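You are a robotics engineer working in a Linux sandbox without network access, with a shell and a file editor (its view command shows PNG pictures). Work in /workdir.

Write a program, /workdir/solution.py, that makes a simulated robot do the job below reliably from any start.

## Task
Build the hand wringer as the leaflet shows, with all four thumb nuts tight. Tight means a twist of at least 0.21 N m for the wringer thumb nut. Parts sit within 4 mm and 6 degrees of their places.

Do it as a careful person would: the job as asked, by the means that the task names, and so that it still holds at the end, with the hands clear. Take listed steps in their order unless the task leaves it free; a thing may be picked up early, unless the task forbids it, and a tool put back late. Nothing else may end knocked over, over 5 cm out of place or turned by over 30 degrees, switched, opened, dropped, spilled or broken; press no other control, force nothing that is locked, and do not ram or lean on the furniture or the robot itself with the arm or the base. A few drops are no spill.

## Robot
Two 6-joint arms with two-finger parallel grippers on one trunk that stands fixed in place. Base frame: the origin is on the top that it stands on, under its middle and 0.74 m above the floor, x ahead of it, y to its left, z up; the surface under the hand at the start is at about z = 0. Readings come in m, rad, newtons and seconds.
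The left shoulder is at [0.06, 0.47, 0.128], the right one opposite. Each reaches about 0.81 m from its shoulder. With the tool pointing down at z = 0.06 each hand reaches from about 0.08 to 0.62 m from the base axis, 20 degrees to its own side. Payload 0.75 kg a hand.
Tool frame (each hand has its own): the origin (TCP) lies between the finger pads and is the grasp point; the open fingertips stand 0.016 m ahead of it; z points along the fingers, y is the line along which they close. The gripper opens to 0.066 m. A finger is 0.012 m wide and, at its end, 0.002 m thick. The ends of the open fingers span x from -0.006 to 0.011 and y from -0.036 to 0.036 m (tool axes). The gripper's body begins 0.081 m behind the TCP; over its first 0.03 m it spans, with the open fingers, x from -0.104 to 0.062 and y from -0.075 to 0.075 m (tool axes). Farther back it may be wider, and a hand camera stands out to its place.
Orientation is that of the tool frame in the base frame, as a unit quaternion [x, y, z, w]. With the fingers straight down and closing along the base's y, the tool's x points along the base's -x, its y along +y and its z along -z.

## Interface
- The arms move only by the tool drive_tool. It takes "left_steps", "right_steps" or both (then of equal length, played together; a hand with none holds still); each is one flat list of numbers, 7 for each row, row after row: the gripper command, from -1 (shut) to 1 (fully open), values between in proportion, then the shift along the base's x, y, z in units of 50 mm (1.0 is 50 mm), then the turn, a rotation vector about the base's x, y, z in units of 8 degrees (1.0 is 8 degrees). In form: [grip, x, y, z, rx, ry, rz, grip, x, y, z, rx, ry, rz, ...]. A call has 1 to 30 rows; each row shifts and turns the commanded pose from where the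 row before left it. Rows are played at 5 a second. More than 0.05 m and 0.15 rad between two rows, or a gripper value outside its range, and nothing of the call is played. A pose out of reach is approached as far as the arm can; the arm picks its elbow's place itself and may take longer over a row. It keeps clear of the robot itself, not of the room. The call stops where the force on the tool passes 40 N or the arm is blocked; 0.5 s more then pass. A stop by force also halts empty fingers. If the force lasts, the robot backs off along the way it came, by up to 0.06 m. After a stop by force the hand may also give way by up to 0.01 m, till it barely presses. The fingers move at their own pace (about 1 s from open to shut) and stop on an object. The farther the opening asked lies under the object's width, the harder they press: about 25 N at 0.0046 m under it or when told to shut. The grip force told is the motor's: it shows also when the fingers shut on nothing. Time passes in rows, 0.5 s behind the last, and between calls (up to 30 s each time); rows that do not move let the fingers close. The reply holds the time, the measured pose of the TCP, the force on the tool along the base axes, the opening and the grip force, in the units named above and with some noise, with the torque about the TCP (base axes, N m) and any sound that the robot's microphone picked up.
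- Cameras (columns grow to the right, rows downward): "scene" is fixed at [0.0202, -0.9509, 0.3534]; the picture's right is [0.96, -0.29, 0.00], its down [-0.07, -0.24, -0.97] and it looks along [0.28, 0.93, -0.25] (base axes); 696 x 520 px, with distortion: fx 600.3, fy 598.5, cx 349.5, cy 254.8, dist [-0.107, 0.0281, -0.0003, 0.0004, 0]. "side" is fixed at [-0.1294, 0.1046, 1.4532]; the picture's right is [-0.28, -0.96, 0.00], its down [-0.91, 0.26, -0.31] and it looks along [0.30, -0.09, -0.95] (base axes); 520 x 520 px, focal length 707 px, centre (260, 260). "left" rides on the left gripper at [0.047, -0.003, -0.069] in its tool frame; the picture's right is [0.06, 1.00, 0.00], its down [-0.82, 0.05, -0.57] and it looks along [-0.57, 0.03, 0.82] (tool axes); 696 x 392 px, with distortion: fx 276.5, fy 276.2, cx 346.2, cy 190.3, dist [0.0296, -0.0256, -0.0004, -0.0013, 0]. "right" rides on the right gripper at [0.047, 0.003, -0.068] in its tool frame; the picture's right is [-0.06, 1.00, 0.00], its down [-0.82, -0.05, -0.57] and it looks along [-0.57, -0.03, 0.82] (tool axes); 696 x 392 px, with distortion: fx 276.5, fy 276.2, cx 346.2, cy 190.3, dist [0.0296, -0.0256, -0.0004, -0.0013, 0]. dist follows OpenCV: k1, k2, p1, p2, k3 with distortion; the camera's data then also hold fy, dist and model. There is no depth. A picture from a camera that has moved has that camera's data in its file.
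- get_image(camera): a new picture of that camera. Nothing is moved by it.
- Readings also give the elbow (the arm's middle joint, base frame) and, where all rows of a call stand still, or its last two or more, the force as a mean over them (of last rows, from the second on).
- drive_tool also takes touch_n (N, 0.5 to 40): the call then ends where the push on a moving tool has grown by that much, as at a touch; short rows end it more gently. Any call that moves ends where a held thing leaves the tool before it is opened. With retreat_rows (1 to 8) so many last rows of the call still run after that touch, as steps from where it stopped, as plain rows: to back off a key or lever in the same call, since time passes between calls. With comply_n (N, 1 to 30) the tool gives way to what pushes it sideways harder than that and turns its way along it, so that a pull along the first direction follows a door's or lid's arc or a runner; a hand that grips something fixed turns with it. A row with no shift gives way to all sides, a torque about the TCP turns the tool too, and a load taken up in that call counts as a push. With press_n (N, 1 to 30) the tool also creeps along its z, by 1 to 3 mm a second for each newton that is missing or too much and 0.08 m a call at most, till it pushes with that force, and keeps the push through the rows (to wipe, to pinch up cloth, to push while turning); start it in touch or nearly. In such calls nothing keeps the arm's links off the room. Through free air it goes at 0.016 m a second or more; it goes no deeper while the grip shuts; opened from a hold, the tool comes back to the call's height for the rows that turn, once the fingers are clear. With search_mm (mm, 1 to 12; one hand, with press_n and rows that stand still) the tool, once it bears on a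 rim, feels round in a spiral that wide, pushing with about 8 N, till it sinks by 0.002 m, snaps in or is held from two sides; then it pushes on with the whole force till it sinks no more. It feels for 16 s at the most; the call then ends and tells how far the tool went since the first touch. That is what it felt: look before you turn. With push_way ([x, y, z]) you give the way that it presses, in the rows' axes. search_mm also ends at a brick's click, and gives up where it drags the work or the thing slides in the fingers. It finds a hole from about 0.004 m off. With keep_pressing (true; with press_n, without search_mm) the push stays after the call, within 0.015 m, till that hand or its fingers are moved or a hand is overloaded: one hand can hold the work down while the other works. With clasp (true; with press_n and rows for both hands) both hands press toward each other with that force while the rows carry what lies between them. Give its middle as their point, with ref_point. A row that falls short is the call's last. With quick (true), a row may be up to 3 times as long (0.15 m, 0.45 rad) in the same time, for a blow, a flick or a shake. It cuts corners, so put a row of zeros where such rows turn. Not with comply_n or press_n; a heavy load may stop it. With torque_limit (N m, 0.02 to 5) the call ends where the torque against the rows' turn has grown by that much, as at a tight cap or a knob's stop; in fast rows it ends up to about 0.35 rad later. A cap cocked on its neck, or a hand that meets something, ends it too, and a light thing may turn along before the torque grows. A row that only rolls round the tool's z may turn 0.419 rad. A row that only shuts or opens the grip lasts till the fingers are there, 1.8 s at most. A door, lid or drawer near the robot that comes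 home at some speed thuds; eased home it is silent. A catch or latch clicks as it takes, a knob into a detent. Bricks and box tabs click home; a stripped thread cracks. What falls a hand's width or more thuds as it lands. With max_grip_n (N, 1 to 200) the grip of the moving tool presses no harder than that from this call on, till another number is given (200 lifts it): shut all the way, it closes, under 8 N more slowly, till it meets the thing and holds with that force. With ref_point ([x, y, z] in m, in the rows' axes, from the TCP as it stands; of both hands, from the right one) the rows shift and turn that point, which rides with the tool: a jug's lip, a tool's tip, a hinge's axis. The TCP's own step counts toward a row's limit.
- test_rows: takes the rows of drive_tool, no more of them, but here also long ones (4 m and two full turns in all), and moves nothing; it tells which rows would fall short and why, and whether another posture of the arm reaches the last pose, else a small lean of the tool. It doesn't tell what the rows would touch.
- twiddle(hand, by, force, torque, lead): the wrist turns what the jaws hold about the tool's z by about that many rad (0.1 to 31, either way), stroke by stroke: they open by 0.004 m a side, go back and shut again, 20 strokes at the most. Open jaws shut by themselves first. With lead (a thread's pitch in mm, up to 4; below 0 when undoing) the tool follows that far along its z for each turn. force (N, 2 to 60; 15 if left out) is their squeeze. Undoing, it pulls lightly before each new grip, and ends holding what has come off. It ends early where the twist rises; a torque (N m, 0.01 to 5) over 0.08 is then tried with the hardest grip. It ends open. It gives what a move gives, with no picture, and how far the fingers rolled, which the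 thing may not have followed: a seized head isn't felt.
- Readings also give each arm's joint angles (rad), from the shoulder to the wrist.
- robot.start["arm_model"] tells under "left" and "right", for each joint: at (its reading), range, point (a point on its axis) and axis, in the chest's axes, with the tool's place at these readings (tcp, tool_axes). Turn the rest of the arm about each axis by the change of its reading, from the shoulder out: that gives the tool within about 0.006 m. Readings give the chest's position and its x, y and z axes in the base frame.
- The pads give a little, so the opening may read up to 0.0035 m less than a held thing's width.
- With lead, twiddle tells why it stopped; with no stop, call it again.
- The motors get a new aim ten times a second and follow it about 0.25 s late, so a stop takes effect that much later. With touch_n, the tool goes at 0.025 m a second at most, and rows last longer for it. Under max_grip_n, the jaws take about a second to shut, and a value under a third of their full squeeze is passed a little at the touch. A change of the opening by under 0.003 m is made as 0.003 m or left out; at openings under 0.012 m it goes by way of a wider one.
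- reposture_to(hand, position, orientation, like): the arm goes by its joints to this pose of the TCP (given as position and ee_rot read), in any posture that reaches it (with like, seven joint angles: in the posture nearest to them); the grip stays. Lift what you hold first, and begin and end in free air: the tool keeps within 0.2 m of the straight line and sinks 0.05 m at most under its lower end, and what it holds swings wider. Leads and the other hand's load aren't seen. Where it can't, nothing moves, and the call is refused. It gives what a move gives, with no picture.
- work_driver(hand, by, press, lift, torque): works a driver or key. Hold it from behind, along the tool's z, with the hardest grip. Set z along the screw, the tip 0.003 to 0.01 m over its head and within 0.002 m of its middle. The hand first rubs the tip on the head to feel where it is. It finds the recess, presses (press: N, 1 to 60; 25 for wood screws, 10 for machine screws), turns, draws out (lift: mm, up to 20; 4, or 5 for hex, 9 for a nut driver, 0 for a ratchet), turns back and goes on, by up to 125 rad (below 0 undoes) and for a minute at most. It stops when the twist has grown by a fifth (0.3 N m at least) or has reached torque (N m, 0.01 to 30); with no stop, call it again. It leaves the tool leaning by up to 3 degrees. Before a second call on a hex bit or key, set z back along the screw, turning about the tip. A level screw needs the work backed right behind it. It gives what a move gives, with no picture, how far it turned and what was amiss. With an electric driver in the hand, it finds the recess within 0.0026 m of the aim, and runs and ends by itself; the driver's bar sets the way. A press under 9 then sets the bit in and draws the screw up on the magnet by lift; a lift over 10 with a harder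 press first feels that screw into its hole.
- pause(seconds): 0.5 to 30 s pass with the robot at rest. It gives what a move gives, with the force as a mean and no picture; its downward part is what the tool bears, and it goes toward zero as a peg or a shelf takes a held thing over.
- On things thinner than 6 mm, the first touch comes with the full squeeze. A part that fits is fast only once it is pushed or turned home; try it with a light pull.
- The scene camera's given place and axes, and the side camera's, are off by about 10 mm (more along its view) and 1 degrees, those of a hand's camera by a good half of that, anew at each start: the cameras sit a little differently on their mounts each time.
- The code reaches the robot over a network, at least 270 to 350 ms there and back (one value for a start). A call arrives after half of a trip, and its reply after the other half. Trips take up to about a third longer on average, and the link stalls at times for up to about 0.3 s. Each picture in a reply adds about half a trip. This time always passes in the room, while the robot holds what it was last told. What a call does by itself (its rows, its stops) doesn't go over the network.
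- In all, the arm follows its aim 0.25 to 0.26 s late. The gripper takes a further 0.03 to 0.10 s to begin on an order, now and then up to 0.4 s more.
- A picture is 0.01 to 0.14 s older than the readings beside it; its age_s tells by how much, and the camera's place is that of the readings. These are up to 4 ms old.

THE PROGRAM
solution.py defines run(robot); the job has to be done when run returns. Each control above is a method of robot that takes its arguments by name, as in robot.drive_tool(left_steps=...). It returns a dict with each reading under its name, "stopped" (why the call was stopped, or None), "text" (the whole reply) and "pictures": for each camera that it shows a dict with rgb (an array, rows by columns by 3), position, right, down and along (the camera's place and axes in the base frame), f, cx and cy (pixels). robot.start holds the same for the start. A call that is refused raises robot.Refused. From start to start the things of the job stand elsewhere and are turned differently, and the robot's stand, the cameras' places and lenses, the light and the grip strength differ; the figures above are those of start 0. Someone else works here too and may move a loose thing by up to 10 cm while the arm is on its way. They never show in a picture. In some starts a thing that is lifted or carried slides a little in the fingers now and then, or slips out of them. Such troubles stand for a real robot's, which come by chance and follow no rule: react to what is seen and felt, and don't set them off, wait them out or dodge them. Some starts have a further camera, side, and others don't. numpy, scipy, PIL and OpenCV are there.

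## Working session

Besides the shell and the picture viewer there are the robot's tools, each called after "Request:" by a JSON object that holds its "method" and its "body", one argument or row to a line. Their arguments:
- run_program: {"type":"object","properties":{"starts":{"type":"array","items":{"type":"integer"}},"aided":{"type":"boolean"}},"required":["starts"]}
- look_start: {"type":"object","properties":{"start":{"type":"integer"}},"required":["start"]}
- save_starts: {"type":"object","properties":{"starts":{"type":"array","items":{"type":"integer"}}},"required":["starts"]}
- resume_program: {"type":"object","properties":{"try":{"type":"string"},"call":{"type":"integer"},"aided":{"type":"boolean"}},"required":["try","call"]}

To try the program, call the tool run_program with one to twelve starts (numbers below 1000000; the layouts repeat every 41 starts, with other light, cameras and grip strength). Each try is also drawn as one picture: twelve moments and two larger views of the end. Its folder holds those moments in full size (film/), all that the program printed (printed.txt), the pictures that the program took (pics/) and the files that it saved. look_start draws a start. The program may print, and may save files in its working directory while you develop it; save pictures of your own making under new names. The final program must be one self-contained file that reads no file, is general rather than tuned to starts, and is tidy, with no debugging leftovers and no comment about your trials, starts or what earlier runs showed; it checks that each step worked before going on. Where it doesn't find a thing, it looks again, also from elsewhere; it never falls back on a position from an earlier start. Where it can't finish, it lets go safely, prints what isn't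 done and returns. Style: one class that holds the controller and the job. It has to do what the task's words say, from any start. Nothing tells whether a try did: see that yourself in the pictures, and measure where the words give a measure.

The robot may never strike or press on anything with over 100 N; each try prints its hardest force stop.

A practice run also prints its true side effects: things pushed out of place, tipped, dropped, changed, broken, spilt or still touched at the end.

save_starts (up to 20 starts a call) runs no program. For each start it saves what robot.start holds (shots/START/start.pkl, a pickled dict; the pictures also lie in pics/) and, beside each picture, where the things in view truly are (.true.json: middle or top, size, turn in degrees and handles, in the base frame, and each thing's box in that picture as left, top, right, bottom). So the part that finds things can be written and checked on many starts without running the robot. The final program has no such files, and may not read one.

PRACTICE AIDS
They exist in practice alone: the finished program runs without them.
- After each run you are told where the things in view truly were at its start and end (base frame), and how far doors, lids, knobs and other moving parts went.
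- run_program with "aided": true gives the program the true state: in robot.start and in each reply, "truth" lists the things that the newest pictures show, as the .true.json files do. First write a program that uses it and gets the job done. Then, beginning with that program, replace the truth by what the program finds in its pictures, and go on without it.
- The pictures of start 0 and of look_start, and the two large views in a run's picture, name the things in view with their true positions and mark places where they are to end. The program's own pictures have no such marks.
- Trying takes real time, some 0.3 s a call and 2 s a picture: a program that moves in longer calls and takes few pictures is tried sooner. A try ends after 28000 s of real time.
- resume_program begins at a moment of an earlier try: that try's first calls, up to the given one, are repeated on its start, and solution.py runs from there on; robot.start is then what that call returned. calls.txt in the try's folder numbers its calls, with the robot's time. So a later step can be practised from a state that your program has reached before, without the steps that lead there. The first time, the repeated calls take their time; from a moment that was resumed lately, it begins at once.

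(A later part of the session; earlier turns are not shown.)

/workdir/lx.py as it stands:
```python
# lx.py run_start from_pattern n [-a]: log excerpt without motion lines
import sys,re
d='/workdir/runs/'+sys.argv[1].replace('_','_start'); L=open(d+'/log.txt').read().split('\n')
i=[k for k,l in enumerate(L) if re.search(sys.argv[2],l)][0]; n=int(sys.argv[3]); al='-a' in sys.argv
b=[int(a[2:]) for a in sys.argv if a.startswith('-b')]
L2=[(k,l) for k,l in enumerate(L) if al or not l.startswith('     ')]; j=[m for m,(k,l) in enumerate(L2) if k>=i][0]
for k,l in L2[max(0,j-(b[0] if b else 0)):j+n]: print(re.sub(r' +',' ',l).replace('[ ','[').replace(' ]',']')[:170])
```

```bash
cd /workdir; cat dev.py vis.py; cat src/d_arm.py src/e_fingers.py
```

```text
"""dev helpers used from a throw-away solution.py"""
import vis
from vis import *
import time,os,copy,traceback
NAME={k.name:k for k in LEAFLET_ORDER}; NAME['wringer yoke']=YOKE; NAME['wringer thumb nut']=NUT
def log(*a): print(*a,file=open('log.txt','a'))
def mm(v): return (np.asarray(v)*1e3).round(1)
def st6(a,b):
    e=step_between(a,b); return '%s %s'%(mm(e[:3]),np.degrees(e[3:]).round(1))
def loadall(f):
    f=open(f,'rb'); M=[]
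    while True:
        try: M.append(pickle.load(f))
        except EOFError: return M
def mark(view,label,name,pose): pickle.dump((view.n,label,name,pose),open('fits.pkl','ab'))
_fh=vis.fit_held
def _fit_held(view,kind,tool,held,*a):
    f=_fh(view,kind,tool,held,*a); d=st6(held,aligned(kind,inverse(tool)@f.pose,held)) if gap_between(held,inverse(tool)@f.pose)[0]>5e-5 else 'same'
    log('  grip v%d%s %.2f share %.2f'%(view.n,view.arm.hand[0],f.support,f.share),d,tru(view,kind,f.pose))
    mark(view,'held %.2f'%f.support,kind.name,view.pose0@inverse(view.pose)@f.pose); return f
def tru(view,kind,P):
    T=[t for t in view.truth or [] if NAME.get(t['name']) is kind]
    if not T: return ''
    c=carry(P,(kind.shape.low+kind.shape.high)/2); t=min(T,key=lambda t:np.linalg.norm(np.array(t['centre'])-c)); return 'T%s t%d'%(mm(np.array(t['centre'])-c),t['tilt'])
vis.fit_held=_fit_held
class Dev(Wringer):
    n=0; calls=0; mats=None
    def read(self,reply):
        self.last=reply; return super().read(reply) if 'left_position' in reply else reply
    def follow(self,arm,path,trust=.5,**o):
        un=arm.is_unsure
        super().follow(arm,path,trust,**o)
        e=step_between(linkage(arm,path[-1]).tool,arm.read)
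        log('     %s t=%.0f #%d n%d err'%(arm.hand[0],self.last['t'],self.calls,len(path)),mm(e[:3]),mm(arm.joints-path[-1]),np.array(self.last[arm.hand+'_force']),'w%.1f'%(arm.width*1e3),'U'*un)
    def drive(self,arm,rows,**o):
        r=super().drive(arm,rows,**o); self.calls+=1
        if r.get('t',0)>self.until: raise RuntimeError('time up')
        t=r.get('text',''); extra=[l for l in t.split('\n') if l.strip() and 'joints allow a turn' not in l and not l.startswith(('stops so far','t:','left_','right_','chest','stopped'))]
        if r['stopped'] or extra: log('  !! #%d'%self.calls,r['stopped'],extra)
        return r
    def set_opening(self,arm,opening,**o):
        super().set_opening(arm,opening,**o); log('     %s open %.1f -> w%.1f f%.1f'%(arm.hand[0],opening*1e3,arm.width*1e3,self.last[arm.hand+'_finger_force']))
    def snap(self,arm):
        r=self.robot.get_image(camera=arm.hand); self.truth=r.get('truth'); pic=r['pictures'][arm.hand]
        view=make_view(pic); view.arm,view.stated,view.reading,view.width=arm,view.pose,arm.read,arm.width; self.located(view)
        self.n+=1; self.calls+=1; view.n=self.n; log('     view',self.n,'crept',mm(true_tool(arm,view.joints)[:3,3]-self.tool(arm)[:3,3])); arm.joints=view.joints; self.view=view; view.pose0=view.pose; view.truth=self.truth
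        pic=dict(pic); pic['rgb']=cv2.imencode('.jpg',pic['rgb'],[1,97,cv2.IMWRITE_JPEG_SAMPLING_FACTOR,cv2.IMWRITE_JPEG_SAMPLING_FACTOR_444])[1]
        pickle.dump(dict(pic=pic,hand=arm.hand,joints=view.joints,width=arm.width,pose=view.pose,tool=true_tool(arm,view.joints),truth=self.truth,station=self.station,mat=arm.mat,n=self.n,
              parts=[(p.kind.name,p.pose,p.is_fitted) for p in self.parts],held=arm.held and (arm.held.part.kind.name,arm.held.pose)),open('view%03d.pkl'%self.n,'wb'))
        return view
    def examine(self,view,part,reach):
        b=part.pose; ok=super().examine(view,part,reach)
        if reach or not ok or gap_between(b,part.pose)[0]>.004:
            f=rated(view,part.kind,fit_pose(view,part.shape,part.pose,firmness(.01,.01),covers_of(view,self.things(part),part.pose,radius_of(part.shape)),2))
            log('  examine v%d'%view.n,part.kind.name,ok,'%.2f'%f.rating,st6(b,part.pose)); mark(view,'exam %.2f %s'%(f.rating,ok),part.kind.name,part.pose)
        return ok
    def confirm(self,view,part):
        b=part.pose; ok=super().confirm(view,part)
        f=fit_pose(view,part.shape,part.pose,firmness(.01,.01),covers_of(view,self.things(part),part.pose,radius_of(part.shape)),2)
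        log('  confirm v%d'%view.n,part.kind.name,ok,'%.2f'%f.support,st6(b,part.pose)); mark(view,'conf %.2f %s'%(f.support,ok),part.kind.name,part.pose); return ok
    def collect(self,views,kind):
        n=len(self.parts); super().collect(views,kind)
        for p in self.parts[n:]: log(' found',p.kind.name,mm(p.pose[:3,3]),'up',p.pose[2,:3].round(2))
    def choose(self,parts,goals):
        t=time.process_time(); p=super().choose(parts,goals)
        if p.cost<np.inf: T=p.part.pose@p.grasp; log(' plan',p.part.kind.name,p.arm.hand,'cost %.2f'%p.cost,mm(p.part.pose[:3,3]),'up',p.part.pose[2,:3].round(2),'lean %.0f'%angle_between(T[:3,2],-Z),'w%.0f'%(p.width*1e3),'cpu %.1f'%(time.process_time()-t))
        return p
    def is_in_place(self,arm,part):
        ok=super().is_in_place(arm,part); v=self.view
        f=fit_pose(v,part.shape,part.pose,firmness((2,2,1.5),1),[Record(shape=STATION,pose=self.base)]+[e for e in self.fitted() if e is not part],5)
        log('  inplace v%d'%v.n,ok,'%.2f share %.2f'%(f.support,f.share),st6(part.pose,f.pose),tru(v,part.kind,part.pose)); mark(v,'inplace %.2f'%f.support,part.kind.name,v.pose0@inverse(v.pose)@f.pose)
        if not ok: log('NOTE notinplace')
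        return ok
    def calibrate_hands(self): super().calibrate_hands(); log(' bias',*[mm(a.bias) for a in self.arms]); self.save('cal')
    def locate_base(self):
        b=self.base; super().locate_base(); log('NOTE base',st6(b,self.base).replace(' ',''))
    def make_room_for(self,part): log('NOTE makeroom',part.kind.name); super().make_room_for(part)
    def places_aside(self,part): log('NOTE aside',part.kind.name.split()[0]); return super().places_aside(part)
    def take_aim(self,arm,hover):
        s=super().take_aim(arm,hover); T=self.tool_for(arm,hover)
        log('  aim v%d'%self.n,st6(hover,s@inverse(self.base)@hover),'lean %.0f'%angle_between(T[:3,2],-Z),'off',mm(self.tool(arm)[:3,3]-T[:3,3])); mark(self.view,'aim','station',s); return s
    def entry(self,f,arm,target,h,*a):
        log('  entry',st6(shifted(target,h*Z),self.tool(arm)@arm.held.pose))
        ok=f(arm,target,*a); log('  lowered',ok,st6(target,self.tool(arm)@arm.held.pose)); return ok
    def slip_on(self,arm,target,height): return self.entry(super().slip_on,arm,target,height,height)
    def tip_in(self,arm,target,reach): return self.entry(super().tip_in,arm,target,arm.held.part.kind.way_in[-1][2],reach)
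    def feel_about(self,arm,pose):
        b=st6(pose,self.tool(arm)@arm.held.pose); super().feel_about(arm,pose); log('  FEEL',b,'->',st6(pose,self.tool(arm)@arm.held.pose))
    def put_down(self,arm,target,way):
        log('  relay to',mm(target[:3,3]),'up',target[2,:3].round(2),'lean %.0f'%angle_between(self.tool_for(arm,target)[:3,2],-Z)); super().put_down(arm,target,way)
    def enter(self,arm,over):
        self.pecks=self.calls; ok=super().enter(arm,over); log('  entered',ok,st6(shifted(over,-16*MM*Z),self.tool(arm)@arm.held.pose),'calls',self.calls-self.pecks); return ok
    def wind(self,arm,stroke,torque,slowness=1):
        r=super().wind(arm,stroke,torque,slowness); a=(heading(linkage(arm,stroke[0]).tool[:3,1])-heading(arm.read[:3,1])+20)%360-20
        log('  WIND n%d lim %.2f'%(len(stroke),torque),r,'ang %.0f f%.0f'%(a,self.last[arm.hand+'_finger_force']),self.last[arm.hand+'_torque']); return r
    def nut_truth(self,tag,nut):
        log('NOTE',tag); T=[t for t in self.truth or [] if NAME.get(t['name']) in (NUT,YOKE)]
        log('  NT',tag,'t %.0f'%self.last['t'],mm(nut.pose[:3,3]),[(tuple(mm(t['centre']).round().astype(int).tolist()),t.get('yaw')) for t in T])
    def spin_down(self,nut): self.setbacks=0; self.save('spin'); super().spin_down(nut); self.nut_truth('spun',nut)
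    def tighten(self,nut): self.setbacks=0; super().tighten(nut); self.nut_truth('tight' if nut.is_tight else 'snug',nut)
    setbacks=0; limit=7; until=9999
    def note(self,e):
        log(' SETBACK',e); self.setbacks+=1
        if not isinstance(e,Setback): log(traceback.format_exc())
        if self.setbacks>=self.limit: raise RuntimeError('too many setbacks')
    def save(self,tag):
        d=dict(calls=self.calls,n=self.n,station=self.station,base=self.base,last_seen=self.last_seen,
               parts=[{**vars(p),'kind':p.kind.name,'shape':None} for p in self.parts],
               arms=[{**vars(a),'held':a.held and ([p is a.held.part for p in self.parts].index(True),a.held.pose,a.held.taken_at)} for a in self.arms])
        pickle.dump(d,open('state_%s.pkl'%tag,'wb')); log('STATE',tag,'call',self.calls,'t %.0f'%self.last.get('t',0),'cpu %.0f'%time.process_time())
    def install(self,kind,place):
        self.save('%s%d'%(kind.name.split()[0],sum(p.kind is kind and p.is_fitted for p in self.parts))); self.setbacks=0; super().install(kind,place)
def load_state(f,robot=None):
    d=pickle.load(open(f,'rb')); w=Dev.__new__(Dev); w.robot=robot; w.station=d['station']; w.base=d.get('base',w.station); w.last_seen=d['last_seen']; w.n=d['n']; w.calls=d['calls']; w.may_have_shifted=False; w.last={}
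    w.parts=[Record(**{**p,'kind':NAME[p['kind']],'shape':NAME[p['kind']].shape,'leeway':p.get('leeway',0),'is_tight':False}) for p in d['parts']]
    w.arms=[Record(**a) for a in d['arms']]
    for a in w.arms:
        a.bias=getattr(a,'bias',np.zeros(3))
        if a.held: p=w.parts[a.held[0]]; a.held=Record(part=p,shape=p.shape,pose=a.held[1],taken_at=a.held[2])
    return w
def loadview(f):
    d=pickle.load(open(f,'rb'))
    if d['pic']['rgb'].ndim<3: d['pic']['rgb']=cv2.imdecode(d['pic']['rgb'],1)
    v=make_view(d['pic']); v.pose=d['pose']; mask_fingers(v,d['tool'],d['width']); v.__dict__.update({k:d[k] for k in d if k not in('pic',)}); v.file=f
    v.arm=Record(hand=v.hand,mat=d.get('mat')); return v
def world_at(run,n,state=None):
    """a Dev as it stood at view n"""
    run=run if 'start' in run else run.replace('_','_start')
    v=loadview(f'/workdir/runs/{run}/view{n:03d}.pkl'); w=load_state(f'/workdir/runs/{run}/state_cal.pkl')
    w.parts=[Record(kind=NAME[k],shape=NAME[k].shape,pose=P,is_fitted=f,leeway=0,is_tight=False) for k,P,f in v.parts]
    A=w.arms[v.hand=='right']; A.joints=v.joints; A.width=v.width; v.arm=A; v.stated=linkage(A,v.joints).tool@A.stated; w.located(v)
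    if v.held:
        k=NAME[v.held[0]]; p=min(w.loose(k),key=lambda p:np.linalg.norm(p.pose[:3,3]-v.tool[:3,3])); A.held=Record(part=p,shape=p.shape,pose=v.held[1])
    return w,A,v
def start_no(robot):
    """layout, and whether it is the very start that was saved"""
    import glob
    def key(s): return np.array(sorted(tuple(t['centre']) for t in s['truth'] if 'roller' in t['name'] or 'yoke' in t['name']))
    for d in glob.glob('/workdir/shots/*/start.pkl'):
        s=pickle.load(open(d,'rb'))
        if np.allclose(s['pictures']['scene']['position'],robot.start['pictures']['scene']['position'],atol=1e-5): return int(d.split('/')[-2])
    return -1
import glob
for f in sorted(glob.glob('/workdir/src/[a-y]_*.py')): exec(compile(open(f).read(),f,'exec'))
import pickle,json
from tile import tile
np.set_printoptions(precision=3,suppress=True,linewidth=200)
def draw(view,items,scale=2,gamma=0.8,dim=False):
    im=(255*(view.rgb[...,::-1]/255)**gamma).astype(np.uint8)
    if dim: im[~view.usable]//=2; im[~view.usable,0]+=60
    im=cv2.resize(im,None,fx=scale,fy=scale,interpolation=cv2.INTER_CUBIC)
    for px,col in items:
        for p in px:
            if abs(p).max()<5000: cv2.circle(im,tuple(int(v) for v in ((p+.5)*scale-.5)*16),12,col,-1,cv2.LINE_AA,4)
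    return im
def around(v,shape,pose,scale=3,size=160,covers=(),text='',extra=(),dim=False):
    c=project(v,pose[:3,3]); im=draw(v,[(visible_edges(v,shape,pose,covers).pixels,(0,255,0)),*extra],scale,dim=dim)
    x,y=(np.clip(c-size/2,0,np.array(v.usable.shape[::-1])-size)*scale).astype(int); im=im[y:y+int(size*scale),x:x+int(size*scale)].copy()
    cv2.putText(im,text,(3,14),0,.45,(255,255,0),1); return im
def loadlog(run):
    L=pickle.load(open(glob.glob('/workdir/runs/%s/log.pkl'%run)[0],'rb')); out=[]; last=None
    for e in L:
        if e[0]=='move': last=e[4]
        if e[0]=='pic':
            v=make_view(e[2]['pictures'][e[1]]); v.hand=e[1]; v.read=e[3] if len(e)>3 and e[3] else last; out.append(v)
    return L[0][1],out
def toolpose(r,h): return frame(r[h+'_position'],Rotation.from_quat(r[h+'_ee_rot']).as_matrix())
S5=(1,2,3,4,7,13,18,19,24,25,29,33)
# ---------------------------------------------------------------- arm kinematics

ELBOW_ROOM = 0.115


def make_arm(start, hand):
    """An arm's measures, from the model that the robot gives: waist, shoulder, elbow and a three-joint wrist."""
    model = start['arm_model'][hand]
    mirror = model['axis'][0][2]
    signs = np.array([mirror, 1, 1, mirror, 1, mirror])
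    points, at = np.array(model['point']), signs * np.array(model['at'])[MOVING_JOINTS]
    upper = points[3] - points[1]
    outward = np.cos(at[0]) * upper[0] + np.sin(at[0]) * upper[1]
    return Record(hand=hand, side=1 if hand == 'left' else -1, signs=signs, bias=np.zeros(3),
                  limits=np.array(model['range'])[MOVING_JOINTS],
                  shoulder=points[1] + start['chest position'], bend=np.arctan2(outward, upper[2]) - at[1],
                  upper=np.linalg.norm(upper), fore=np.linalg.norm(points[5] - points[3]),
                  last=np.linalg.norm(np.array(model['tcp']) - points[5]))


def spun(axis, angles):
    """Rotations about the y (1) or z (2) axis, for any array of angles."""
    matrix = np.zeros(np.shape(angles) + (3, 3))
    matrix[..., axis, axis] = 1
    matrix[..., axis - 2, axis - 2] = matrix[..., axis - 1, axis - 1] = np.cos(angles)
    matrix[..., axis - 1, axis - 2], matrix[..., axis - 2, axis - 1] = np.sin(angles), -np.sin(angles)
    return matrix


def linkage(arm, joints):
    """Elbow, wrist, joint axes and tool pose for one or many sets of joint angles."""
    q = np.moveaxis(np.asarray(joints, float), -1, 0)
    waist = spun(2, q[0])
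    fore = waist @ spun(1, q[1] + q[2])
    rolled = fore @ spun(2, q[3])
    axes = rolled @ spun(1, q[4]) @ spun(2, q[5])
    elbow = arm.shoulder + arm.upper * (waist @ spun(1, q[1] + arm.bend))[..., 2]
    wrist = elbow + arm.fore * fore[..., 2]
    hinges = np.stack([waist[..., 2], waist[..., 1], waist[..., 1], fore[..., 2], rolled[..., 1], axes[..., 2]], -2)
    return Record(elbow=elbow, wrist=wrist, hinges=hinges, tool=frame(wrist + arm.last * axes[..., 2], axes))


def joints_for(arm, poses):
    """Joint angles for one or many tool poses, elbow up, and by how much (rad) they stay within the arm's range."""
    reach = poses[..., :3, 3] - arm.last * poses[..., :3, 2] - arm.shoulder
    span = np.linalg.norm(reach, axis=-1)
    cosine = (span ** 2 - arm.upper ** 2 - arm.fore ** 2) / (2 * arm.upper * arm.fore)
    fold = np.arccos(np.clip(cosine, -1, 1))
    waist = np.arctan2(reach[..., 1], reach[..., 0])
    lean = np.arccos(reach[..., 2] / span) - np.arctan2(arm.fore * np.sin(fold), arm.upper + arm.fore * np.cos(fold))
    rest = np.swapaxes(spun(2, waist) @ spun(1, lean + fold), -1, -2) @ poses[..., :3, :3]
    joints = np.stack([waist, lean - arm.bend, fold + arm.bend, np.arctan2(rest[..., 1, 2], rest[..., 0, 2]),
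                       np.arccos(np.clip(rest[..., 2, 2], -1, 1)), np.arctan2(rest[..., 2, 1], -rest[..., 2, 0])], -1)
    spare = np.minimum(joints - arm.limits[:, 0], arm.limits[:, 1] - joints).min(-1)
    elbow_out = arm.side * arm.upper * np.sin(lean) * np.sin(waist)
    return joints, np.min([spare, fold - 0.42 - np.maximum(cosine - 1, 0), joints[..., 4] - 0.25, 2.2 - abs(joints[..., 3]),
                           6 * (ELBOW_ROOM - elbow_out), 2 * (lean + 0.8)], axis=0)


def gravity_torques(arm, joints, load=0.0):
    """Roughly what gravity asks of each joint (N m), with a load (kg) at the fingers."""
    links = linkage(arm, joints)
    tip = links.tool[..., :3, 3]
    pivots = np.stack([links.elbow * 0 + arm.shoulder] * 2 + [links.elbow] + [links.wrist] * 3, -2)
    masses = (((arm.shoulder + links.elbow) / 2, 0.8, 2), ((links.elbow + links.wrist) / 2, 0.6, 3),
              (0.55 * links.wrist + 0.45 * tip, 0.8, 6), (tip, load, 6))
    return sum(mass * (np.arange(6) < borne) * (np.cross(centre[..., None, :] - pivots, -9.81 * Z) * links.hinges).sum(-1)
               for centre, mass, borne in masses)


# ---------------------------------------------------------------- the fingers in the hand's own camera

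FINGER_OUTLINE = np.array([(16.2, 18.0, -20), (9.7, 0, 16), (-0.7, 0, 16), (-13.6, 3.5, -20)]) * MM


def finger_outlines(width):
    return [(FINGER_OUTLINE + Y * width / 2) * (1, side, 1) for side in (-1, 1)]


def mask_fingers(view, tool, width):
    mask = np.zeros(view.framed.shape, np.uint8)
    for outline in finger_outlines(width):
        outer, near, far, inner = project(view, carry(tool, outline))
        outer, inner = near + 900 * unit(outer - near), far + 900 * unit(inner - far)
        cv2.fillPoly(mask, [np.round([outer, near, far, inner, outer + inner - far]).astype(np.int32)], 1)
    view.usable = view.framed & (cv2.dilate(mask, np.ones((7, 7))) == 0)
    view.mount, view.width = inverse(tool) @ view.pose, width


def find_camera_mount(views, stated, width):
    """Where the camera truly sits on the tool, from the fingers' outline in the mean of several pictures."""
    view = Record(**{**vars(views[0]), 'pose': stated, 'usable': views[0].framed,
                     'rgb': sum(each.rgb for each in views) / len(views)})
    points, along = [], []
    for side, outline in zip((-1, 1), finger_outlines(width)):
        for start, end, count in zip(outline, outline[1:], (16, 8, 16)):
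            points.append(start + (end - start) * np.linspace(0.1, 0.9, count)[:, None])
            along.append(np.tile(unit(end - start) * side, (count, 1)))
    fingers = Record(points=np.concatenate(points), along=np.concatenate(along), boxes=[], cylinders=[], mouths=[], spacing=2 * MM)
    edges = visible_edges(view, fingers, frame())
    shade = np.log(cv2.GaussianBlur(view.rgb.sum(2), (0, 0), 1.5) + 20)
    best = (-1, None)
    for depth in range(-30, 31, 2):
        shifts = np.array([(a, b, depth) for a in range(-16, 17) for b in range(-18, 19)]) * MM @ stated[:3, :3].T
        pixels = project(view, edges.points + shifts[:, None])
        steps = sample(shade, pixels + 3 * edges.normals) - sample(shade, pixels - 3 * edges.normals)
        scores = abs(np.clip(steps, -1, 1).mean(1))
        best = max(best, (scores.max(), tuple(shifts[scores.argmax()])))
    fit = fit_pose(view, fingers, frame(best[1]), firmness(10, 0.3), believed=frame())
    return inverse(fit.pose) @ stated
```

```bash
cd /workdir; python lx.py 018_25 'STATE tall1' 45 | cut -c1-190; cat lg.py | head -40
```

```text
STATE tall1 call 167 t 426 cpu 61
 SETBACK no hand can get at a tall bearing block
NOTE makeroom tall bearing block
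 examine v52 tall bearing block True 0.69 [0.1 0.6 -2.1] [-4.5 -2.3 -0.1]
 SETBACK no hand can get at a tall bearing block
NOTE makeroom tall bearing block
 examine v53 tall bearing block True 0.49 [-0.4 -0.3 4.9] [3.9 -0.7 -1.8]
 plan tall bearing block right cost 11.30 [469.1 -514.9 15.4] up [0. 1. 0.07] lean 30 w41 cpu 2.9
 examine v54 tall bearing block True 0.76 [0.7 0.4 -4.7] [-3.9 0.7 1.8]
 examine v54 thumb nut True 0.88 [-4.1 1.6 0.3] [-0. -0. 0.]
 grip v55r 0.69 share 0.80 [-0.1 -0.2 -0.8] [0.4 -0.4 -0.9] T[5.9 6.6 -1.2] t90
 relay to [234.6 -56. 49.] up [-1. -0. 0.] lean 60
 grip v56r 0.82 share 0.80 [-0.1 -0.1 0.4] [0.2 -0. 0.1] T[-1.6 4.2 0.3] t90
 examine v57 tall bearing block True 0.91 [-0.2 0.1 0.2] [-0.1 -0. 0.6]
 plan tall bearing block right cost 3.06 [234.3 -55.8 49.3] up [-1. -0. -0.] lean 53 w20 cpu 0.3
 examine v58 tall bearing block True 0.81 [3.5 0.1 0.9] [-0.1 0. -1.]
 examine v58 thumb nut True 0.95 [4. 1.4 0.] [-0. 0. 0.]
 examine v58 rubber buffer True 0.98 [4.9 -1.5 0.6] [-0. 0. 0.]
 grip v59r 0.74 share 0.81 [0.3 0.2 -2.] [0. -0.2 -0.4] T[-3.9 4.2 -2.2] t90
 grip v60r 0.81 share 0.81 [-0. -0. 0.1] [-0.2 0. -0.] T[-0.7 6.6 -0.3] t179
 aim v60 [-0.2 0.9 0.1] [-0.1 -0.1 -0.1] lean 37 off [1. 25.4 -1.5]
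 entry [0.1 -0.8 -0.4] [0.1 0.1 0.]
 grip v61r 0.80 share 0.81 [-0. -0.1 0.1] [0.1 0.1 0.2] T[-0.1 6.9 0.2] t180
 entered True [0.3 0.4 0.8] [0.1 0.1 -0.] calls 2
 grip v62r 0.78 share 0.44 [0. -0.1 -0.1] [0.1 -0.2 0.2] T[-0.2 6.4 -0.1] t180
 lowered True [-0.6 -0.1 0.8] [-0. -0.4 0.1]
 inplace v63 True 0.90 share 0.12 [-0.1 -0.4 0.] [0. 0. 0.1] T[-0.8 7.9 -0.3] t180
STATE pressure0 call 215 t 538 cpu 74
 plan pressure roller left cost 1.73 [252.7 235.5 49.7] up [0. 0. 1.] lean 30 w40 cpu 0.2
 examine v64 pressure roller True 0.72 [-0.1 1. -0.] [-0. 0. -0.]
 confirm v65 pressure roller True 0.42 [0. 0. 0.] [0. 0. 0.]
 grip v66l 0.87 share 0.35 [-0.1 -0.2 -2.3] [0.2 0.1 -0.3] T[-4.7 4.6 -0.6] t11
 grip v67l 0.83 share 0.35 [-0. 0. 0.1] [-0. -0.3 0.1] T[-1.2 5.8 -1.1] t3
 aim v67 [0.1 -0. -0.5] [0.1 0. -0.2] lean 33 off [-25.4 -16.3 17.]
 entry [-1.1 0.7 -0.8] [0.1 -0.2 0.]
 grip v68l 0.62 share 0.34 [0. -0.1 -0.3] [0. -0.2 -0.1] T[-2. 5.1 -1.7] t4
 lowered False [2.3 0.3 6.9] [-0.4 -0.9 0.]
 grip v69l 0.83 share 0.34 [0. -0. -0.1] [-0. -0.3 0.1] T[-0.8 6.5 -0.5] t3
 aim v69 [0.1 -0.5 -0.1] [-0. 0.1 -0.1] lean 34 off [-25.8 -15.9 19.2]
 entry [-0.3 -0.5 0.5] [0.1 0.3 0.2]
 grip v70l 0.60 share 0.34 [0. -0. -0.] [-0. -0.1 0.] T[-1.7 4.9 -1.5] t4
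 lowered False [1.2 1.1 7.4] [-0.4 -0.8 -0.1]
 grip v71l 0.85 share 0.34 [-0. 0. 0.1] [-0. -0.2 0.] T[-1. 5.9 -0.6] t4
 aim v71 [-0. -0.7 0.] [0. 0.1 -0.1] lean 34 off [-25.5 -14.4 21.4]
 entry [-0.4 1. -0.1] [0.2 0. -0.3]
# lg.py run [pattern]: terse log
import sys,re,glob
for r in sys.argv[1:]:
  for d in sorted(glob.glob('/workdir/runs/'+(r.replace('_','_start') if '_' in r else r+'_*')),key=lambda d:int(d.split('start')[1])):
    L=open(d+'/log.txt').read().split('\n'); out=[]
    for l in L:
        if l.startswith('STATE'): w=l.split(); out.append('|'+w[1]+'@'+w[5])
        elif 'SETBACK' in l: out.append('['+re.sub(r'stopped in row.*?: ','',l[9:].replace('the ',''))[:52]+']')
        elif 'lowered False' in l: out.append('x')
        elif 'FEEL' in l: out.append('f')
        elif 'relay to' in l: out.append('r')
        elif '!!' in l and 'None [\'stops so far' not in l:
            t='T' if 'torque grew' in l else 'OOR' if 'OOR' in l or 'out of reach' in l else '{'+re.sub(r'stopped in row \d+ ','',l[5:])[:60]+'}'
            if out[-1:]!=[t]: out.append(t)
        elif re.match(r'\w*\.?\w*(Error|Setback|Refused)',l): out.append('<<'+l[:120]+'>>')
        elif l.startswith('NOTE'): out.append('('+l[5:]+')')
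    print(d.split('/')[-1],' '.join(out)[:1500])
```

```bash
cd /workdir; python lg.py 018 | cut -c1-700
```

```text
018_start2 |cal@43 |drip0@198 (aside tall) r |drive0@300 |tall0@363 f |tall1@418 |pressure0@472 |short0@534 r f |short1@625 [short bearing block cannot be put anywhere with this] r [short bearing block lies otherwise than it seemed] |rubber0@751 f [rubber buffer is not in fingers as it should be] [rubber buffer is not in fingers as it should be] [rubber buffer is not in fingers as it should be] [rubber buffer is not in fingers as it should be] (notinplace) [rubber buffer has not stayed in its place] f [rubber buffer is not in fingers as it should be] [rubber buffer is not in fingers as it should be] <<vis.Setback: the rubber buffer is not in the fingers as it should be>> <<RuntimeError: too 
018_start4 |cal@52 |drip0@138 x |drive0@240 |tall0@303 |tall1@358 r r |pressure0@513 x |short0@606 |short1@668 |rubber0@724 f x x x [rubber buffer does not go into its place] (base [0.0.0.][0.0.0.]) |rubber1@913 |rubber2@981 |rubber3@1041 r r r |yoke0@1209 r |thumb0@1340 f f f |thumb1@1406 |thumb2@1460 f |thumb3@1512 |nuts@1558 |end@1565
018_start5 |cal@48 |drip0@184 |drive0@252 |tall0@317 r |tall1@408 |pressure0@478 |short0@537 |short1@589 |rubber0@642 |rubber1@703 |rubber2@759 |rubber3@808 |yoke0@857 |thumb0@917 f |thumb1@980 |thumb2@1041 {#450 (right hand): the held thing left the tool; the command} [right arm was stopped: held thing left tool; command] (base [0.0.0.][0.0.0.]) [thumb nut lies otherwise than it seemed] [thumb nut lies otherwise than it seemed] |thumb3@1146 [no hand can get at a thumb nut] (makeroom thumb nut) r f |nuts@1248 |end@1255
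018_start7 |cal@46 |drip0@216 |drive0@289 |tall0@355 r |tall1@445 [no hand can get at a tall bearing block] (makeroom tall bearing block) [no hand can get at a tall bearing block] (makeroom tall bearing block) [no hand can get at a tall bearing block] (makeroom tall bearing block) r |pressure0@579 |short0@651 r |short1@744 |rubber0@800 |rubber1@871 f |rubber2@946 {#403 (right hand): the held thing left the tool; the command} [right arm was stopped: held thing left tool; command] {#404 (right hand): the held thing left the tool; the command} [right arm was stopped: held thing left tool; command] (base [0.0.0.][0.0.0.]) r r [a straight way is out of left arm's reach] [a straight way is out of 
018_start9 |cal@49 |drip0@112 |drive0@189 |tall0@245 r |tall1@331 |pressure0@385 |short0@449 r |short1@530 |rubber0@583 |rubber1@649 r [rubber buffer is no longer where it was] |rubber2@763 |rubber3@814 |yoke0@856 |thumb0@910 |thumb1@956 |thumb2@1000 |thumb3@1046 |spin@1084 (spun) |spin@1242 (spun) |spin@1384 (spun) |spin@1527 (spun) T (snug) T (snug) T (snug) T (snug) T (tight) T (tight) T (tight) T (tight) |end@2084
018_start13 |cal@46 |drip0@117 |drive0@190 |tall0@251 |tall1@298 f x |pressure0@386 |short0@450 r |short1@544 f x f |rubber0@631 x |rubber1@724 |rubber2@776 [rubber buffer lies otherwise than it seemed] [fingers did not close on rubber buffer as they shoul] |rubber3@883 |yoke0@943 |thumb0@1002 f |thumb1@1054 |thumb2@1106 |thumb3@1149 r f |nuts@1230 |end@1239
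018_start14 |cal@45 |drip0@110 {#50 (left hand): the held thing left the tool; the commanded} [left arm was stopped: held thing left tool; commande] (base [0.0.0.][0.0.0.]) |drive0@221 |tall0@282 r |tall1@384 f |pressure0@454 |short0@515 r |short1@601 f x |rubber0@686 |rubber1@746 |rubber2@800 x |rubber3@885 |yoke0@943 |thumb0@1004 |thumb1@1066 |thumb2@1112 |thumb3@1154 |spin@1193 (spun) |spin@1346 (spun) |spin@1509 (spun) |spin@1660 (spun) T (snug) {#675 (right hand): the force on the tool passed its limit at} [right arm was stopped: force on tool passed its limi] (base [0.0.0.][0.0.0.]) T (snug) T (snug) T (tight) T (tight) T (snug) T (tight) {#801 (right hand): the force on the tool passe
018_start18 |cal@50 |drip0@316 |drive0@614 |tall0@674 r r |tall1@1537 r |pressure0@1744 |short0@1807 r f |short1@1909 |rubber0@1974 |rubber1@2029 x <<RuntimeError: time up>>
018_start19 |cal@45 |drip0@136 |drive0@204 |tall0@270 r |tall1@361 f |pressure0@432 |short0@490 r f f |short1@602 r |rubber0@695 x |rubber1@768 |rubber2@820 |rubber3@875 OOR [fingers did not close on rubber buffer as they shoul] |yoke0@968 f f |thumb0@1044 |thumb1@1101 |thumb2@1159 |thumb3@1199 OOR [fingers did not close on thumb nut as they should] OOR [fingers did not close on thumb nut as they should] OOR [fingers did not close on thumb nut as they should] OOR [fingers did not close on thumb nut as they should] OOR [fingers did not close on thumb nut as they should] OOR [fingers did not close on thumb nut as they should] OOR [fingers did not close on thumb nut as they should] <<vis.Setbac
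018_start21 |cal@47 |drip0@115 |drive0@184 |tall0@245 r |tall1@336 |pressure0@391 |short0@456 r |short1@533 f |rubber0@593 (notinplace) |rubber1@692 r {#338 (left hand): the held thing left the tool; the commande} [left arm was stopped: held thing left tool; commande] f f x f x [rubber buffer does not go into its place] {#376 None ['heard: thud']} (base [0.0.0.][0.0.0.]) r |rubber2@1066 [rubber buffer is not in fingers as it should be] [rubber buffer is not in fingers as it should be] [rubber buffer is not in fingers as it should be] [rubber buffer does not go into its place] (base [0.0.0.][0.0.0.]) [rubber buffer is not in fingers as it should be] x [rubber buffer is not in fingers as it sh
018_start25 |cal@46 |drip0@150 |drive0@206 (notinplace) |tall0@327 r f f |tall1@426 [no hand can get at a tall bearing block] (makeroom tall bearing block) [no hand can get at a tall bearing block] (makeroom tall bearing block) r |pressure0@538 x x x [pressure roller does not go into its place] (base [0.0.0.][0.0.0.]) x |short0@763 f |short1@822 f x f x |rubber0@929 x |rubber1@1019 |rubber2@1073 |rubber3@1122 |yoke0@1179 |thumb0@1251 |thumb1@1298 {#563 (right hand): the held thing left the tool; the command} [right arm was stopped: held thing left tool; command] (base [0.0.0.][0.0.0.]) |thumb2@1388 f |thumb3@1438 [thumb nut lies otherwise than it seemed] {#631 (right hand): the held thing le
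018_start35 |cal@46 |drip0@134 |drive0@199 |tall0@260 r |tall1@355 r r |pressure0@491 |short0@553 r f |short1@657 [short bearing block is no longer where it was] |rubber0@728 |rubber1@796 |rubber2@854 |rubber3@904 x |yoke0@972 |thumb0@1031 |thumb1@1097 r |thumb2@1182 |thumb3@1228 |nuts@1269 |end@1276
```

```bash
cd /workdir; python lx.py 018_25 'STATE tall0' 45 | cut -c1-190;  python lx.py 018_7 'STATE rubber2' 90 | cut -c1-190
```

```text
STATE tall0 call 126 t 327 cpu 56
 plan tall bearing block right cost 5.77 [175.5 -329. 27.2] up [-0.16 -0.16 0.97] lean 26 w20 cpu 1.1
 examine v42 tall bearing block True 0.86 [0.9 0.3 1.4] [0.8 0.4 -0.4]
 examine v42 rubber buffer True 0.97 [4. -1.3 0.1] [-0. 0. 0.]
 grip v43r 0.72 share 0.83 [-0.4 -0. -0.4] [-0. -0.1 0.2] T[0.5 4.1 -1.4] t13
 relay to [234.6 -56. 29.3] up [0. 0. 1.] lean 15
 grip v44r 0.75 share 0.83 [0.1 -0. -0.] [0.1 -0.4 0.] T[-1.8 5. -0.8] t0
 examine v45 tall bearing block True 0.89 [0.1 0.1 0.9] [0.1 0.2 -0.1]
 plan tall bearing block left cost 2.82 [234.4 -56. 30.4] up [0. 0. 1.] lean 30 w20 cpu 0.8
 examine v46 tall bearing block True 0.86 [1.1 0.6 -2.3] [-0. 0.1 0.2]
 grip v47l 0.87 share 0.84 [-0.4 -0.5 -0.7] [0.9 -0.1 -0.] T[-2.5 4.7 1.4] t0
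 grip v48l 0.86 share 0.84 [0.1 -0. -0.] [0.1 0.1 -0.1] T[-2.2 8.7 0.8] t0
 aim v48 [-0.1 -0.9 -0.9] [-0. -0.3 -0.2] lean 30 off [13.8 -25.6 2.4]
 entry [0.3 0.1 -1.1] [-0.2 -0. -0.4]
 FEEL [0.4 -0.5 10.] [-0.4 -0.5 -0.1] -> [0.3 0.1 -1.2] [0.1 0. 0.2]
 grip v49l 0.86 share 0.84 [0.2 0.1 0.1] [-0.5 0.4 0.1] T[-2.9 7.3 0.3] t1
 entered True [0.1 -0.1 -1.3] [0.6 0.5 0.5] calls 3
 FEEL [0.1 0.2 10.] [-0.2 -0.7 0.4] -> [-1.1 0.3 -1.3] [0.3 0.1 0.4]
 grip v50l 0.85 share 0.46 [0. 0. 0.2] [-0. 0.2 -0.] T[-2.5 6.4 1.2] t1
 lowered True [0.7 1.7 0.4] [0.4 0.2 0.9]
 inplace v51 True 0.83 share 0.33 [0.2 -0. 0.2] [-0. 0.1 0.6] T[-1.4 7.1 -0.3] t0
STATE tall1 call 167 t 426 cpu 61
 SETBACK no hand can get at a tall bearing block
NOTE makeroom tall bearing block
 examine v52 tall bearing block True 0.69 [0.1 0.6 -2.1] [-4.5 -2.3 -0.1]
 SETBACK no hand can get at a tall bearing block
NOTE makeroom tall bearing block
 examine v53 tall bearing block True 0.49 [-0.4 -0.3 4.9] [3.9 -0.7 -1.8]
 plan tall bearing block right cost 11.30 [469.1 -514.9 15.4] up [0. 1. 0.07] lean 30 w41 cpu 2.9
 examine v54 tall bearing block True 0.76 [0.7 0.4 -4.7] [-3.9 0.7 1.8]
 examine v54 thumb nut True 0.88 [-4.1 1.6 0.3] [-0. -0. 0.]
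 grip v55r 0.69 share 0.80 [-0.1 -0.2 -0.8] [0.4 -0.4 -0.9] T[5.9 6.6 -1.2] t90
 relay to [234.6 -56. 49.] up [-1. -0. 0.] lean 60
 grip v56r 0.82 share 0.80 [-0.1 -0.1 0.4] [0.2 -0. 0.1] T[-1.6 4.2 0.3] t90
 examine v57 tall bearing block True 0.91 [-0.2 0.1 0.2] [-0.1 -0. 0.6]
 plan tall bearing block right cost 3.06 [234.3 -55.8 49.3] up [-1. -0. -0.] lean 53 w20 cpu 0.3
 examine v58 tall bearing block True 0.81 [3.5 0.1 0.9] [-0.1 0. -1.]
 examine v58 thumb nut True 0.95 [4. 1.4 0.] [-0. 0. 0.]
 examine v58 rubber buffer True 0.98 [4.9 -1.5 0.6] [-0. 0. 0.]
 grip v59r 0.74 share 0.81 [0.3 0.2 -2.] [0. -0.2 -0.4] T[-3.9 4.2 -2.2] t90
 grip v60r 0.81 share 0.81 [-0. -0. 0.1] [-0.2 0. -0.] T[-0.7 6.6 -0.3] t179
 aim v60 [-0.2 0.9 0.1] [-0.1 -0.1 -0.1] lean 37 off [1. 25.4 -1.5]
 entry [0.1 -0.8 -0.4] [0.1 0.1 0.]
 grip v61r 0.80 share 0.81 [-0. -0.1 0.1] [0.1 0.1 0.2] T[-0.1 6.9 0.2] t180
 entered True [0.3 0.4 0.8] [0.1 0.1 -0.] calls 2
STATE rubber2 call 384 t 946 cpu 108
 plan rubber buffer right cost 4.42 [437.2 -143.5 18.7] up [-0. -0. 1.] lean 45 w18 cpu 3.4
 examine v106 rubber buffer True 0.91 [0.8 -2.6 0.8] [4.2 -0. -0.]
 grip v107r 0.56 share 0.80 [10.6 -0.1 -4.5] [0. -17.9 -0.] T[1.6 7. -1.8] t58
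 grip v108r 0.56 share 0.80 [-0.1 -0. 0.3] [0.3 -0.5 -0.1] T[6.2 1.8 -3.7] t80
 aim v108 [-0.5 -0.6 -0.9] [0.1 0. -0.] lean 27 off [-29.6 53.6 3.4]
 entry [-0.2 -0.2 0.1] [0. 0.4 -0.1]
 grip v109r 0.49 share 0.64 [-10.4 -0.2 5.1] [-0.2 -10.7 0.] T[-1.5 1.6 6.] t134
 entered True [14.8 2.2 -1.5] [0.4 -11.3 0.3] calls 3
 !! #403 stopped in row 7 (right hand): the held thing left the tool; the commanded pose is now the measured one ['heard: thud']
 SETBACK the right arm was stopped: stopped in row 7 (right hand): the held thing left the tool; the commanded pose is now the measured one
 !! #404 stopped in row 7 (right hand): the held thing left the tool; the commanded pose is now the measured one []
 SETBACK the right arm was stopped: stopped in row 7 (right hand): the held thing left the tool; the commanded pose is now the measured one
NOTE base [0.0.0.][0.0.0.]
 found rubber buffer [516.7 -72.9 21.4] up [0.75 0.04 0.66]
 plan rubber buffer right cost 6.93 [169.5 -357.4 9.] up [1. -0. 0.04] lean 2 w18 cpu 2.8
 examine v127 rubber buffer True 0.73 [2.1 -2.6 0.3] [-0. 2.8 1.2]
 grip v128r 0.49 share 0.68 [0.2 -0.1 0.1] [0. 0.3 -0.3] T[2.1 0.2 -0.8] t90
 relay to [271.2 -1.1 17.8] up [1. 0. 0.] lean 0
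 grip v129r 0.47 share 0.68 [-0. -0. 0.3] [0. 0.2 -0.] T[2.4 1. -0.9] t95
 examine v130 rubber buffer True 0.74 [0.4 -0.4 -0.2] [-0.4 0.2 0.4]
 plan rubber buffer right cost 6.95 [270.6 -0.9 17.7] up [1. -0. 0.] lean 0 w18 cpu 3.5
 examine v131 rubber buffer True 0.79 [0.1 0.3 0.] [-3.8 2.2 -1.4]
 grip v132r 0.55 share 0.69 [-0. 0. 0.1] [0. -0.9 -0.3] T[3. 0.6 0.3] t90
 relay to [231.2 -61.1 17.8] up [1. 0. 0.] lean 1
 grip v133r 0.55 share 0.67 [0. -0.2 0.] [-0. -0.1 0.2] T[2.5 -0.1 -0.] t93
 examine v134 rubber buffer True 0.81 [0.3 -0.1 0.2] [-4.4 2.5 0.1]
 plan rubber buffer left cost 6.13 [230.9 -62.7 18.] up [1. -0. 0.09] lean 50 w18 cpu 3.6
 examine v135 rubber buffer True 0.89 [0.2 0.6 -0.7] [4.6 -2.7 -0.4]
 grip v136l 0.50 share 0.72 [1.6 -0.1 -1.8] [0.1 5. -0.1] T[1.7 -1.4 -1.8] t90
 grip v137l 0.51 share 0.71 [-0.2 -0.1 -0.2] [0.2 0.2 -0.2] T[4. -2.3 -0.1] t174
 aim v137 [0.1 -0.9 -0.5] [0. -0. -0.] lean 50 off [5.6 1.7 5.6]
 entry [-0.8 -0.4 0.9] [0.1 -0. -0.2]
 grip v138l 0.50 share 0.72 [-8.8 -0.1 -7.1] [-0.2 1.8 0.2] T[5.1 -3.2 -1.1] t162
 grip v139l 0.55 share 0.47 [-11. 0.4 12.4] [0.3 22.6 -0.3] T[-2.3 7.7 -0.1] t138
 SETBACK a straight way is out of the left arm's reach
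 SETBACK a straight way is out of the left arm's reach
 examine v140 rubber buffer True 0.83 [-4.7 -6.4 -3.7] [26.4 -15.5 -0.5]
 plan rubber buffer left cost 4.08 [228.8 -63.2 17.3] up [1. -0.01 -0.] lean 45 w18 cpu 0.4
 examine v141 rubber buffer True 0.84 [0.4 -0. 0.2] [0. -0. 1.]
 grip v142l 0.68 share 0.70 [0.1 0.2 0.6] [0.3 -3.6 -0.3] T[2.6 -0.4 1.] t90
 relay to [231.3 -211.1 18.8] up [0. 0. -1.] lean 41
 grip v143l 0.60 share 0.71 [0.2 0.4 0.1] [0.2 0.5 -0.2] T[1.9 -1.3 1.9] t177
 examine v144 rubber buffer True 0.85 [-1.2 2.3 -0.7] [-3. -0.9 -0.]
 plan rubber buffer right cost 0.86 [230.3 -207.9 18.1] up [-0.06 0. -1.] lean 12 w18 cpu 1.0
 examine v145 rubber buffer True 0.95 [0.3 -2.3 0.5] [3.4 1.2 -0.]
 grip v146r 0.76 share 0.83 [0.1 -0.1 0.4] [-0.6 0.4 -0.2] T[2.5 -0. 1.3] t180
 grip v147r 0.80 share 0.83 [0.1 0. 0.] [0.2 -0.4 0.] T[1.7 1.7 1.6] t179
 aim v147 [0.3 -0.3 -0.2] [0.2 -0.2 0.2] lean 15 off [-12.9 1.5 2.]
 entry [0.3 -0.3 1.4] [-0.1 0.2 0.1]
 grip v148r 0.70 share 0.72 [0.6 0. -1.4] [0.2 -0.5 0.] T[2.6 1.2 2.3] t178
 entered True [-0.2 -0.8 0.6] [0.3 0.2 0.1] calls 4
 grip v149r 0.83 share 0.49 [0.6 -0. -2.5] [0.3 0.1 0.1] T[1.9 0.9 0.8] t180
 lowered True [0.5 0.4 -0.4] [0.2 -0.3 0.1]
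 inplace v150 True 0.76 share 0.54 [-0.2 -0.3 0.4] [-0.3 0.1 0.] T[1.8 1.3 0.2] t180
STATE rubber3 call 550 t 1328 cpu 138
 SETBACK no hand can get at a rubber buffer
NOTE makeroom rubber buffer
 examine v151 rubber buffer True 0.63 [2.4 -5.2 -0.1] [-2.6 -4. -0.8]
 SETBACK no hand can get at a rubber buffer
NOTE makeroom rubber buffer
 examine v152 rubber buffer True 0.78 [1.3 2.9 -0.8] [2.1 3.5 0.5]
 plan rubber buffer right cost 11.61 [520.5 -75.3 20.5] up [0.76 0.04 0.65] lean 18 w18 cpu 10.0
 examine v153 rubber buffer True 0.64 [0. 0.1 -1.] [-3.8 -4.4 -1.8]
 grip v154r 0.55 share 0.70 [-3.6 0. 2.8] [0.2 -6. -0.3] T[2.2 2.3 0.5] t124
 relay to [231.2 -91.1 18.8] up [0. 0. 1.] lean 54
 grip v155r 0.66 share 0.73 [2. 0.1 -2.1] [-0.4 -0.4 0.5] T[7.4 -0.4 -1.4] t174
 examine v156 rubber buffer True 0.84 [3.8 0.9 0.9] [0.6 -2.2 -0.]
 plan rubber buffer right cost 0.64 [235.7 -89.4 19.8] up [-0.05 0.01 1.] lean 6 w18 cpu 1.0
 examine v157 rubber buffer True 0.97 [0.5 -1.7 -1.1] [-1.1 2.6 0.]
 grip v158r 0.69 share 0.68 [-0.5 -0.1 0.1] [-0.6 0.3 -0.1] T[2.4 -0.6 0.5] t180
 grip v159r 0.72 share 0.68 [-0.1 0.1 0.2] [-0.1 -0.5 -0.] T[2.6 1.6 1.] t179
 aim v159 [0.5 -0.3 -0.9] [0.3 0.1 0.2] lean 8 off [1.3 -1.2 19.6]
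 entry [-0.4 -0.2 -0.1] [0.1 -0. 0.1]
 grip v160r 0.78 share 0.71 [-0.1 0. 0.1] [0.4 0.7 0.] T[2. 1.6 1.5] t179
 entered True [-0.6 -0.3 2.] [0.9 -1.3 0.2] calls 2
 grip v161r 0.68 share 0.37 [0. -0.1 -0.2] [-0.1 1.3 -0.] T[2.7 0.5 1.9] t180
 lowered True [-0.2 0.9 -0.8] [0. -1.4 0.5]
 inplace v162 True 0.69 share 0.53 [-0.4 0.2 -0.2] [0.1 0.4 0.] T[1.8 1.4 0.2] t180
STATE yoke0 call 593 t 1450 cpu 166
 plan yoke left cost 1.19 [521.2 299.9 20.2] up [0. -0. 1.] lean 30 w30 cpu 0.1
 examine v163 yoke True 0.86 [0.3 0.2 -1.6] [0.3 4. -0.2]
 confirm v164 yoke True 0.60 [0. 0. 0.] [0. 0. 0.]
 grip v165l 0.75 share 0.28 [-0.1 0.1 0.2] [0. 0.1 -0.] T[2.7 0.2 0.4] t5
 grip v166l 0.75 share 0.28 [0.4 -0. -0.3] [-0. 0.1 0.2] T[2.2 -0.6 0.7] t1
 aim v166 [-0.3 -0.1 1.6] [0.1 -0. 0.1] lean 30 off [0.9 -17.4 -2.8]
 entry [-0.1 -0.3 0.7] [0.1 0.1 -0.1]
 grip v167l 0.70 share 0.27 [0.2 0. -0.1] [0. -0. 0.] T[3. -0.4 0.1] t0
 entered True [-0.8 1.4 0.2] [0.3 -0.2 0.1] calls 2
 grip v168l 0.78 share 0.29 [0.2 -0. -0.1] [-0. 0.1 -0.1] T[2.2 -0.2 0.4] t0
```

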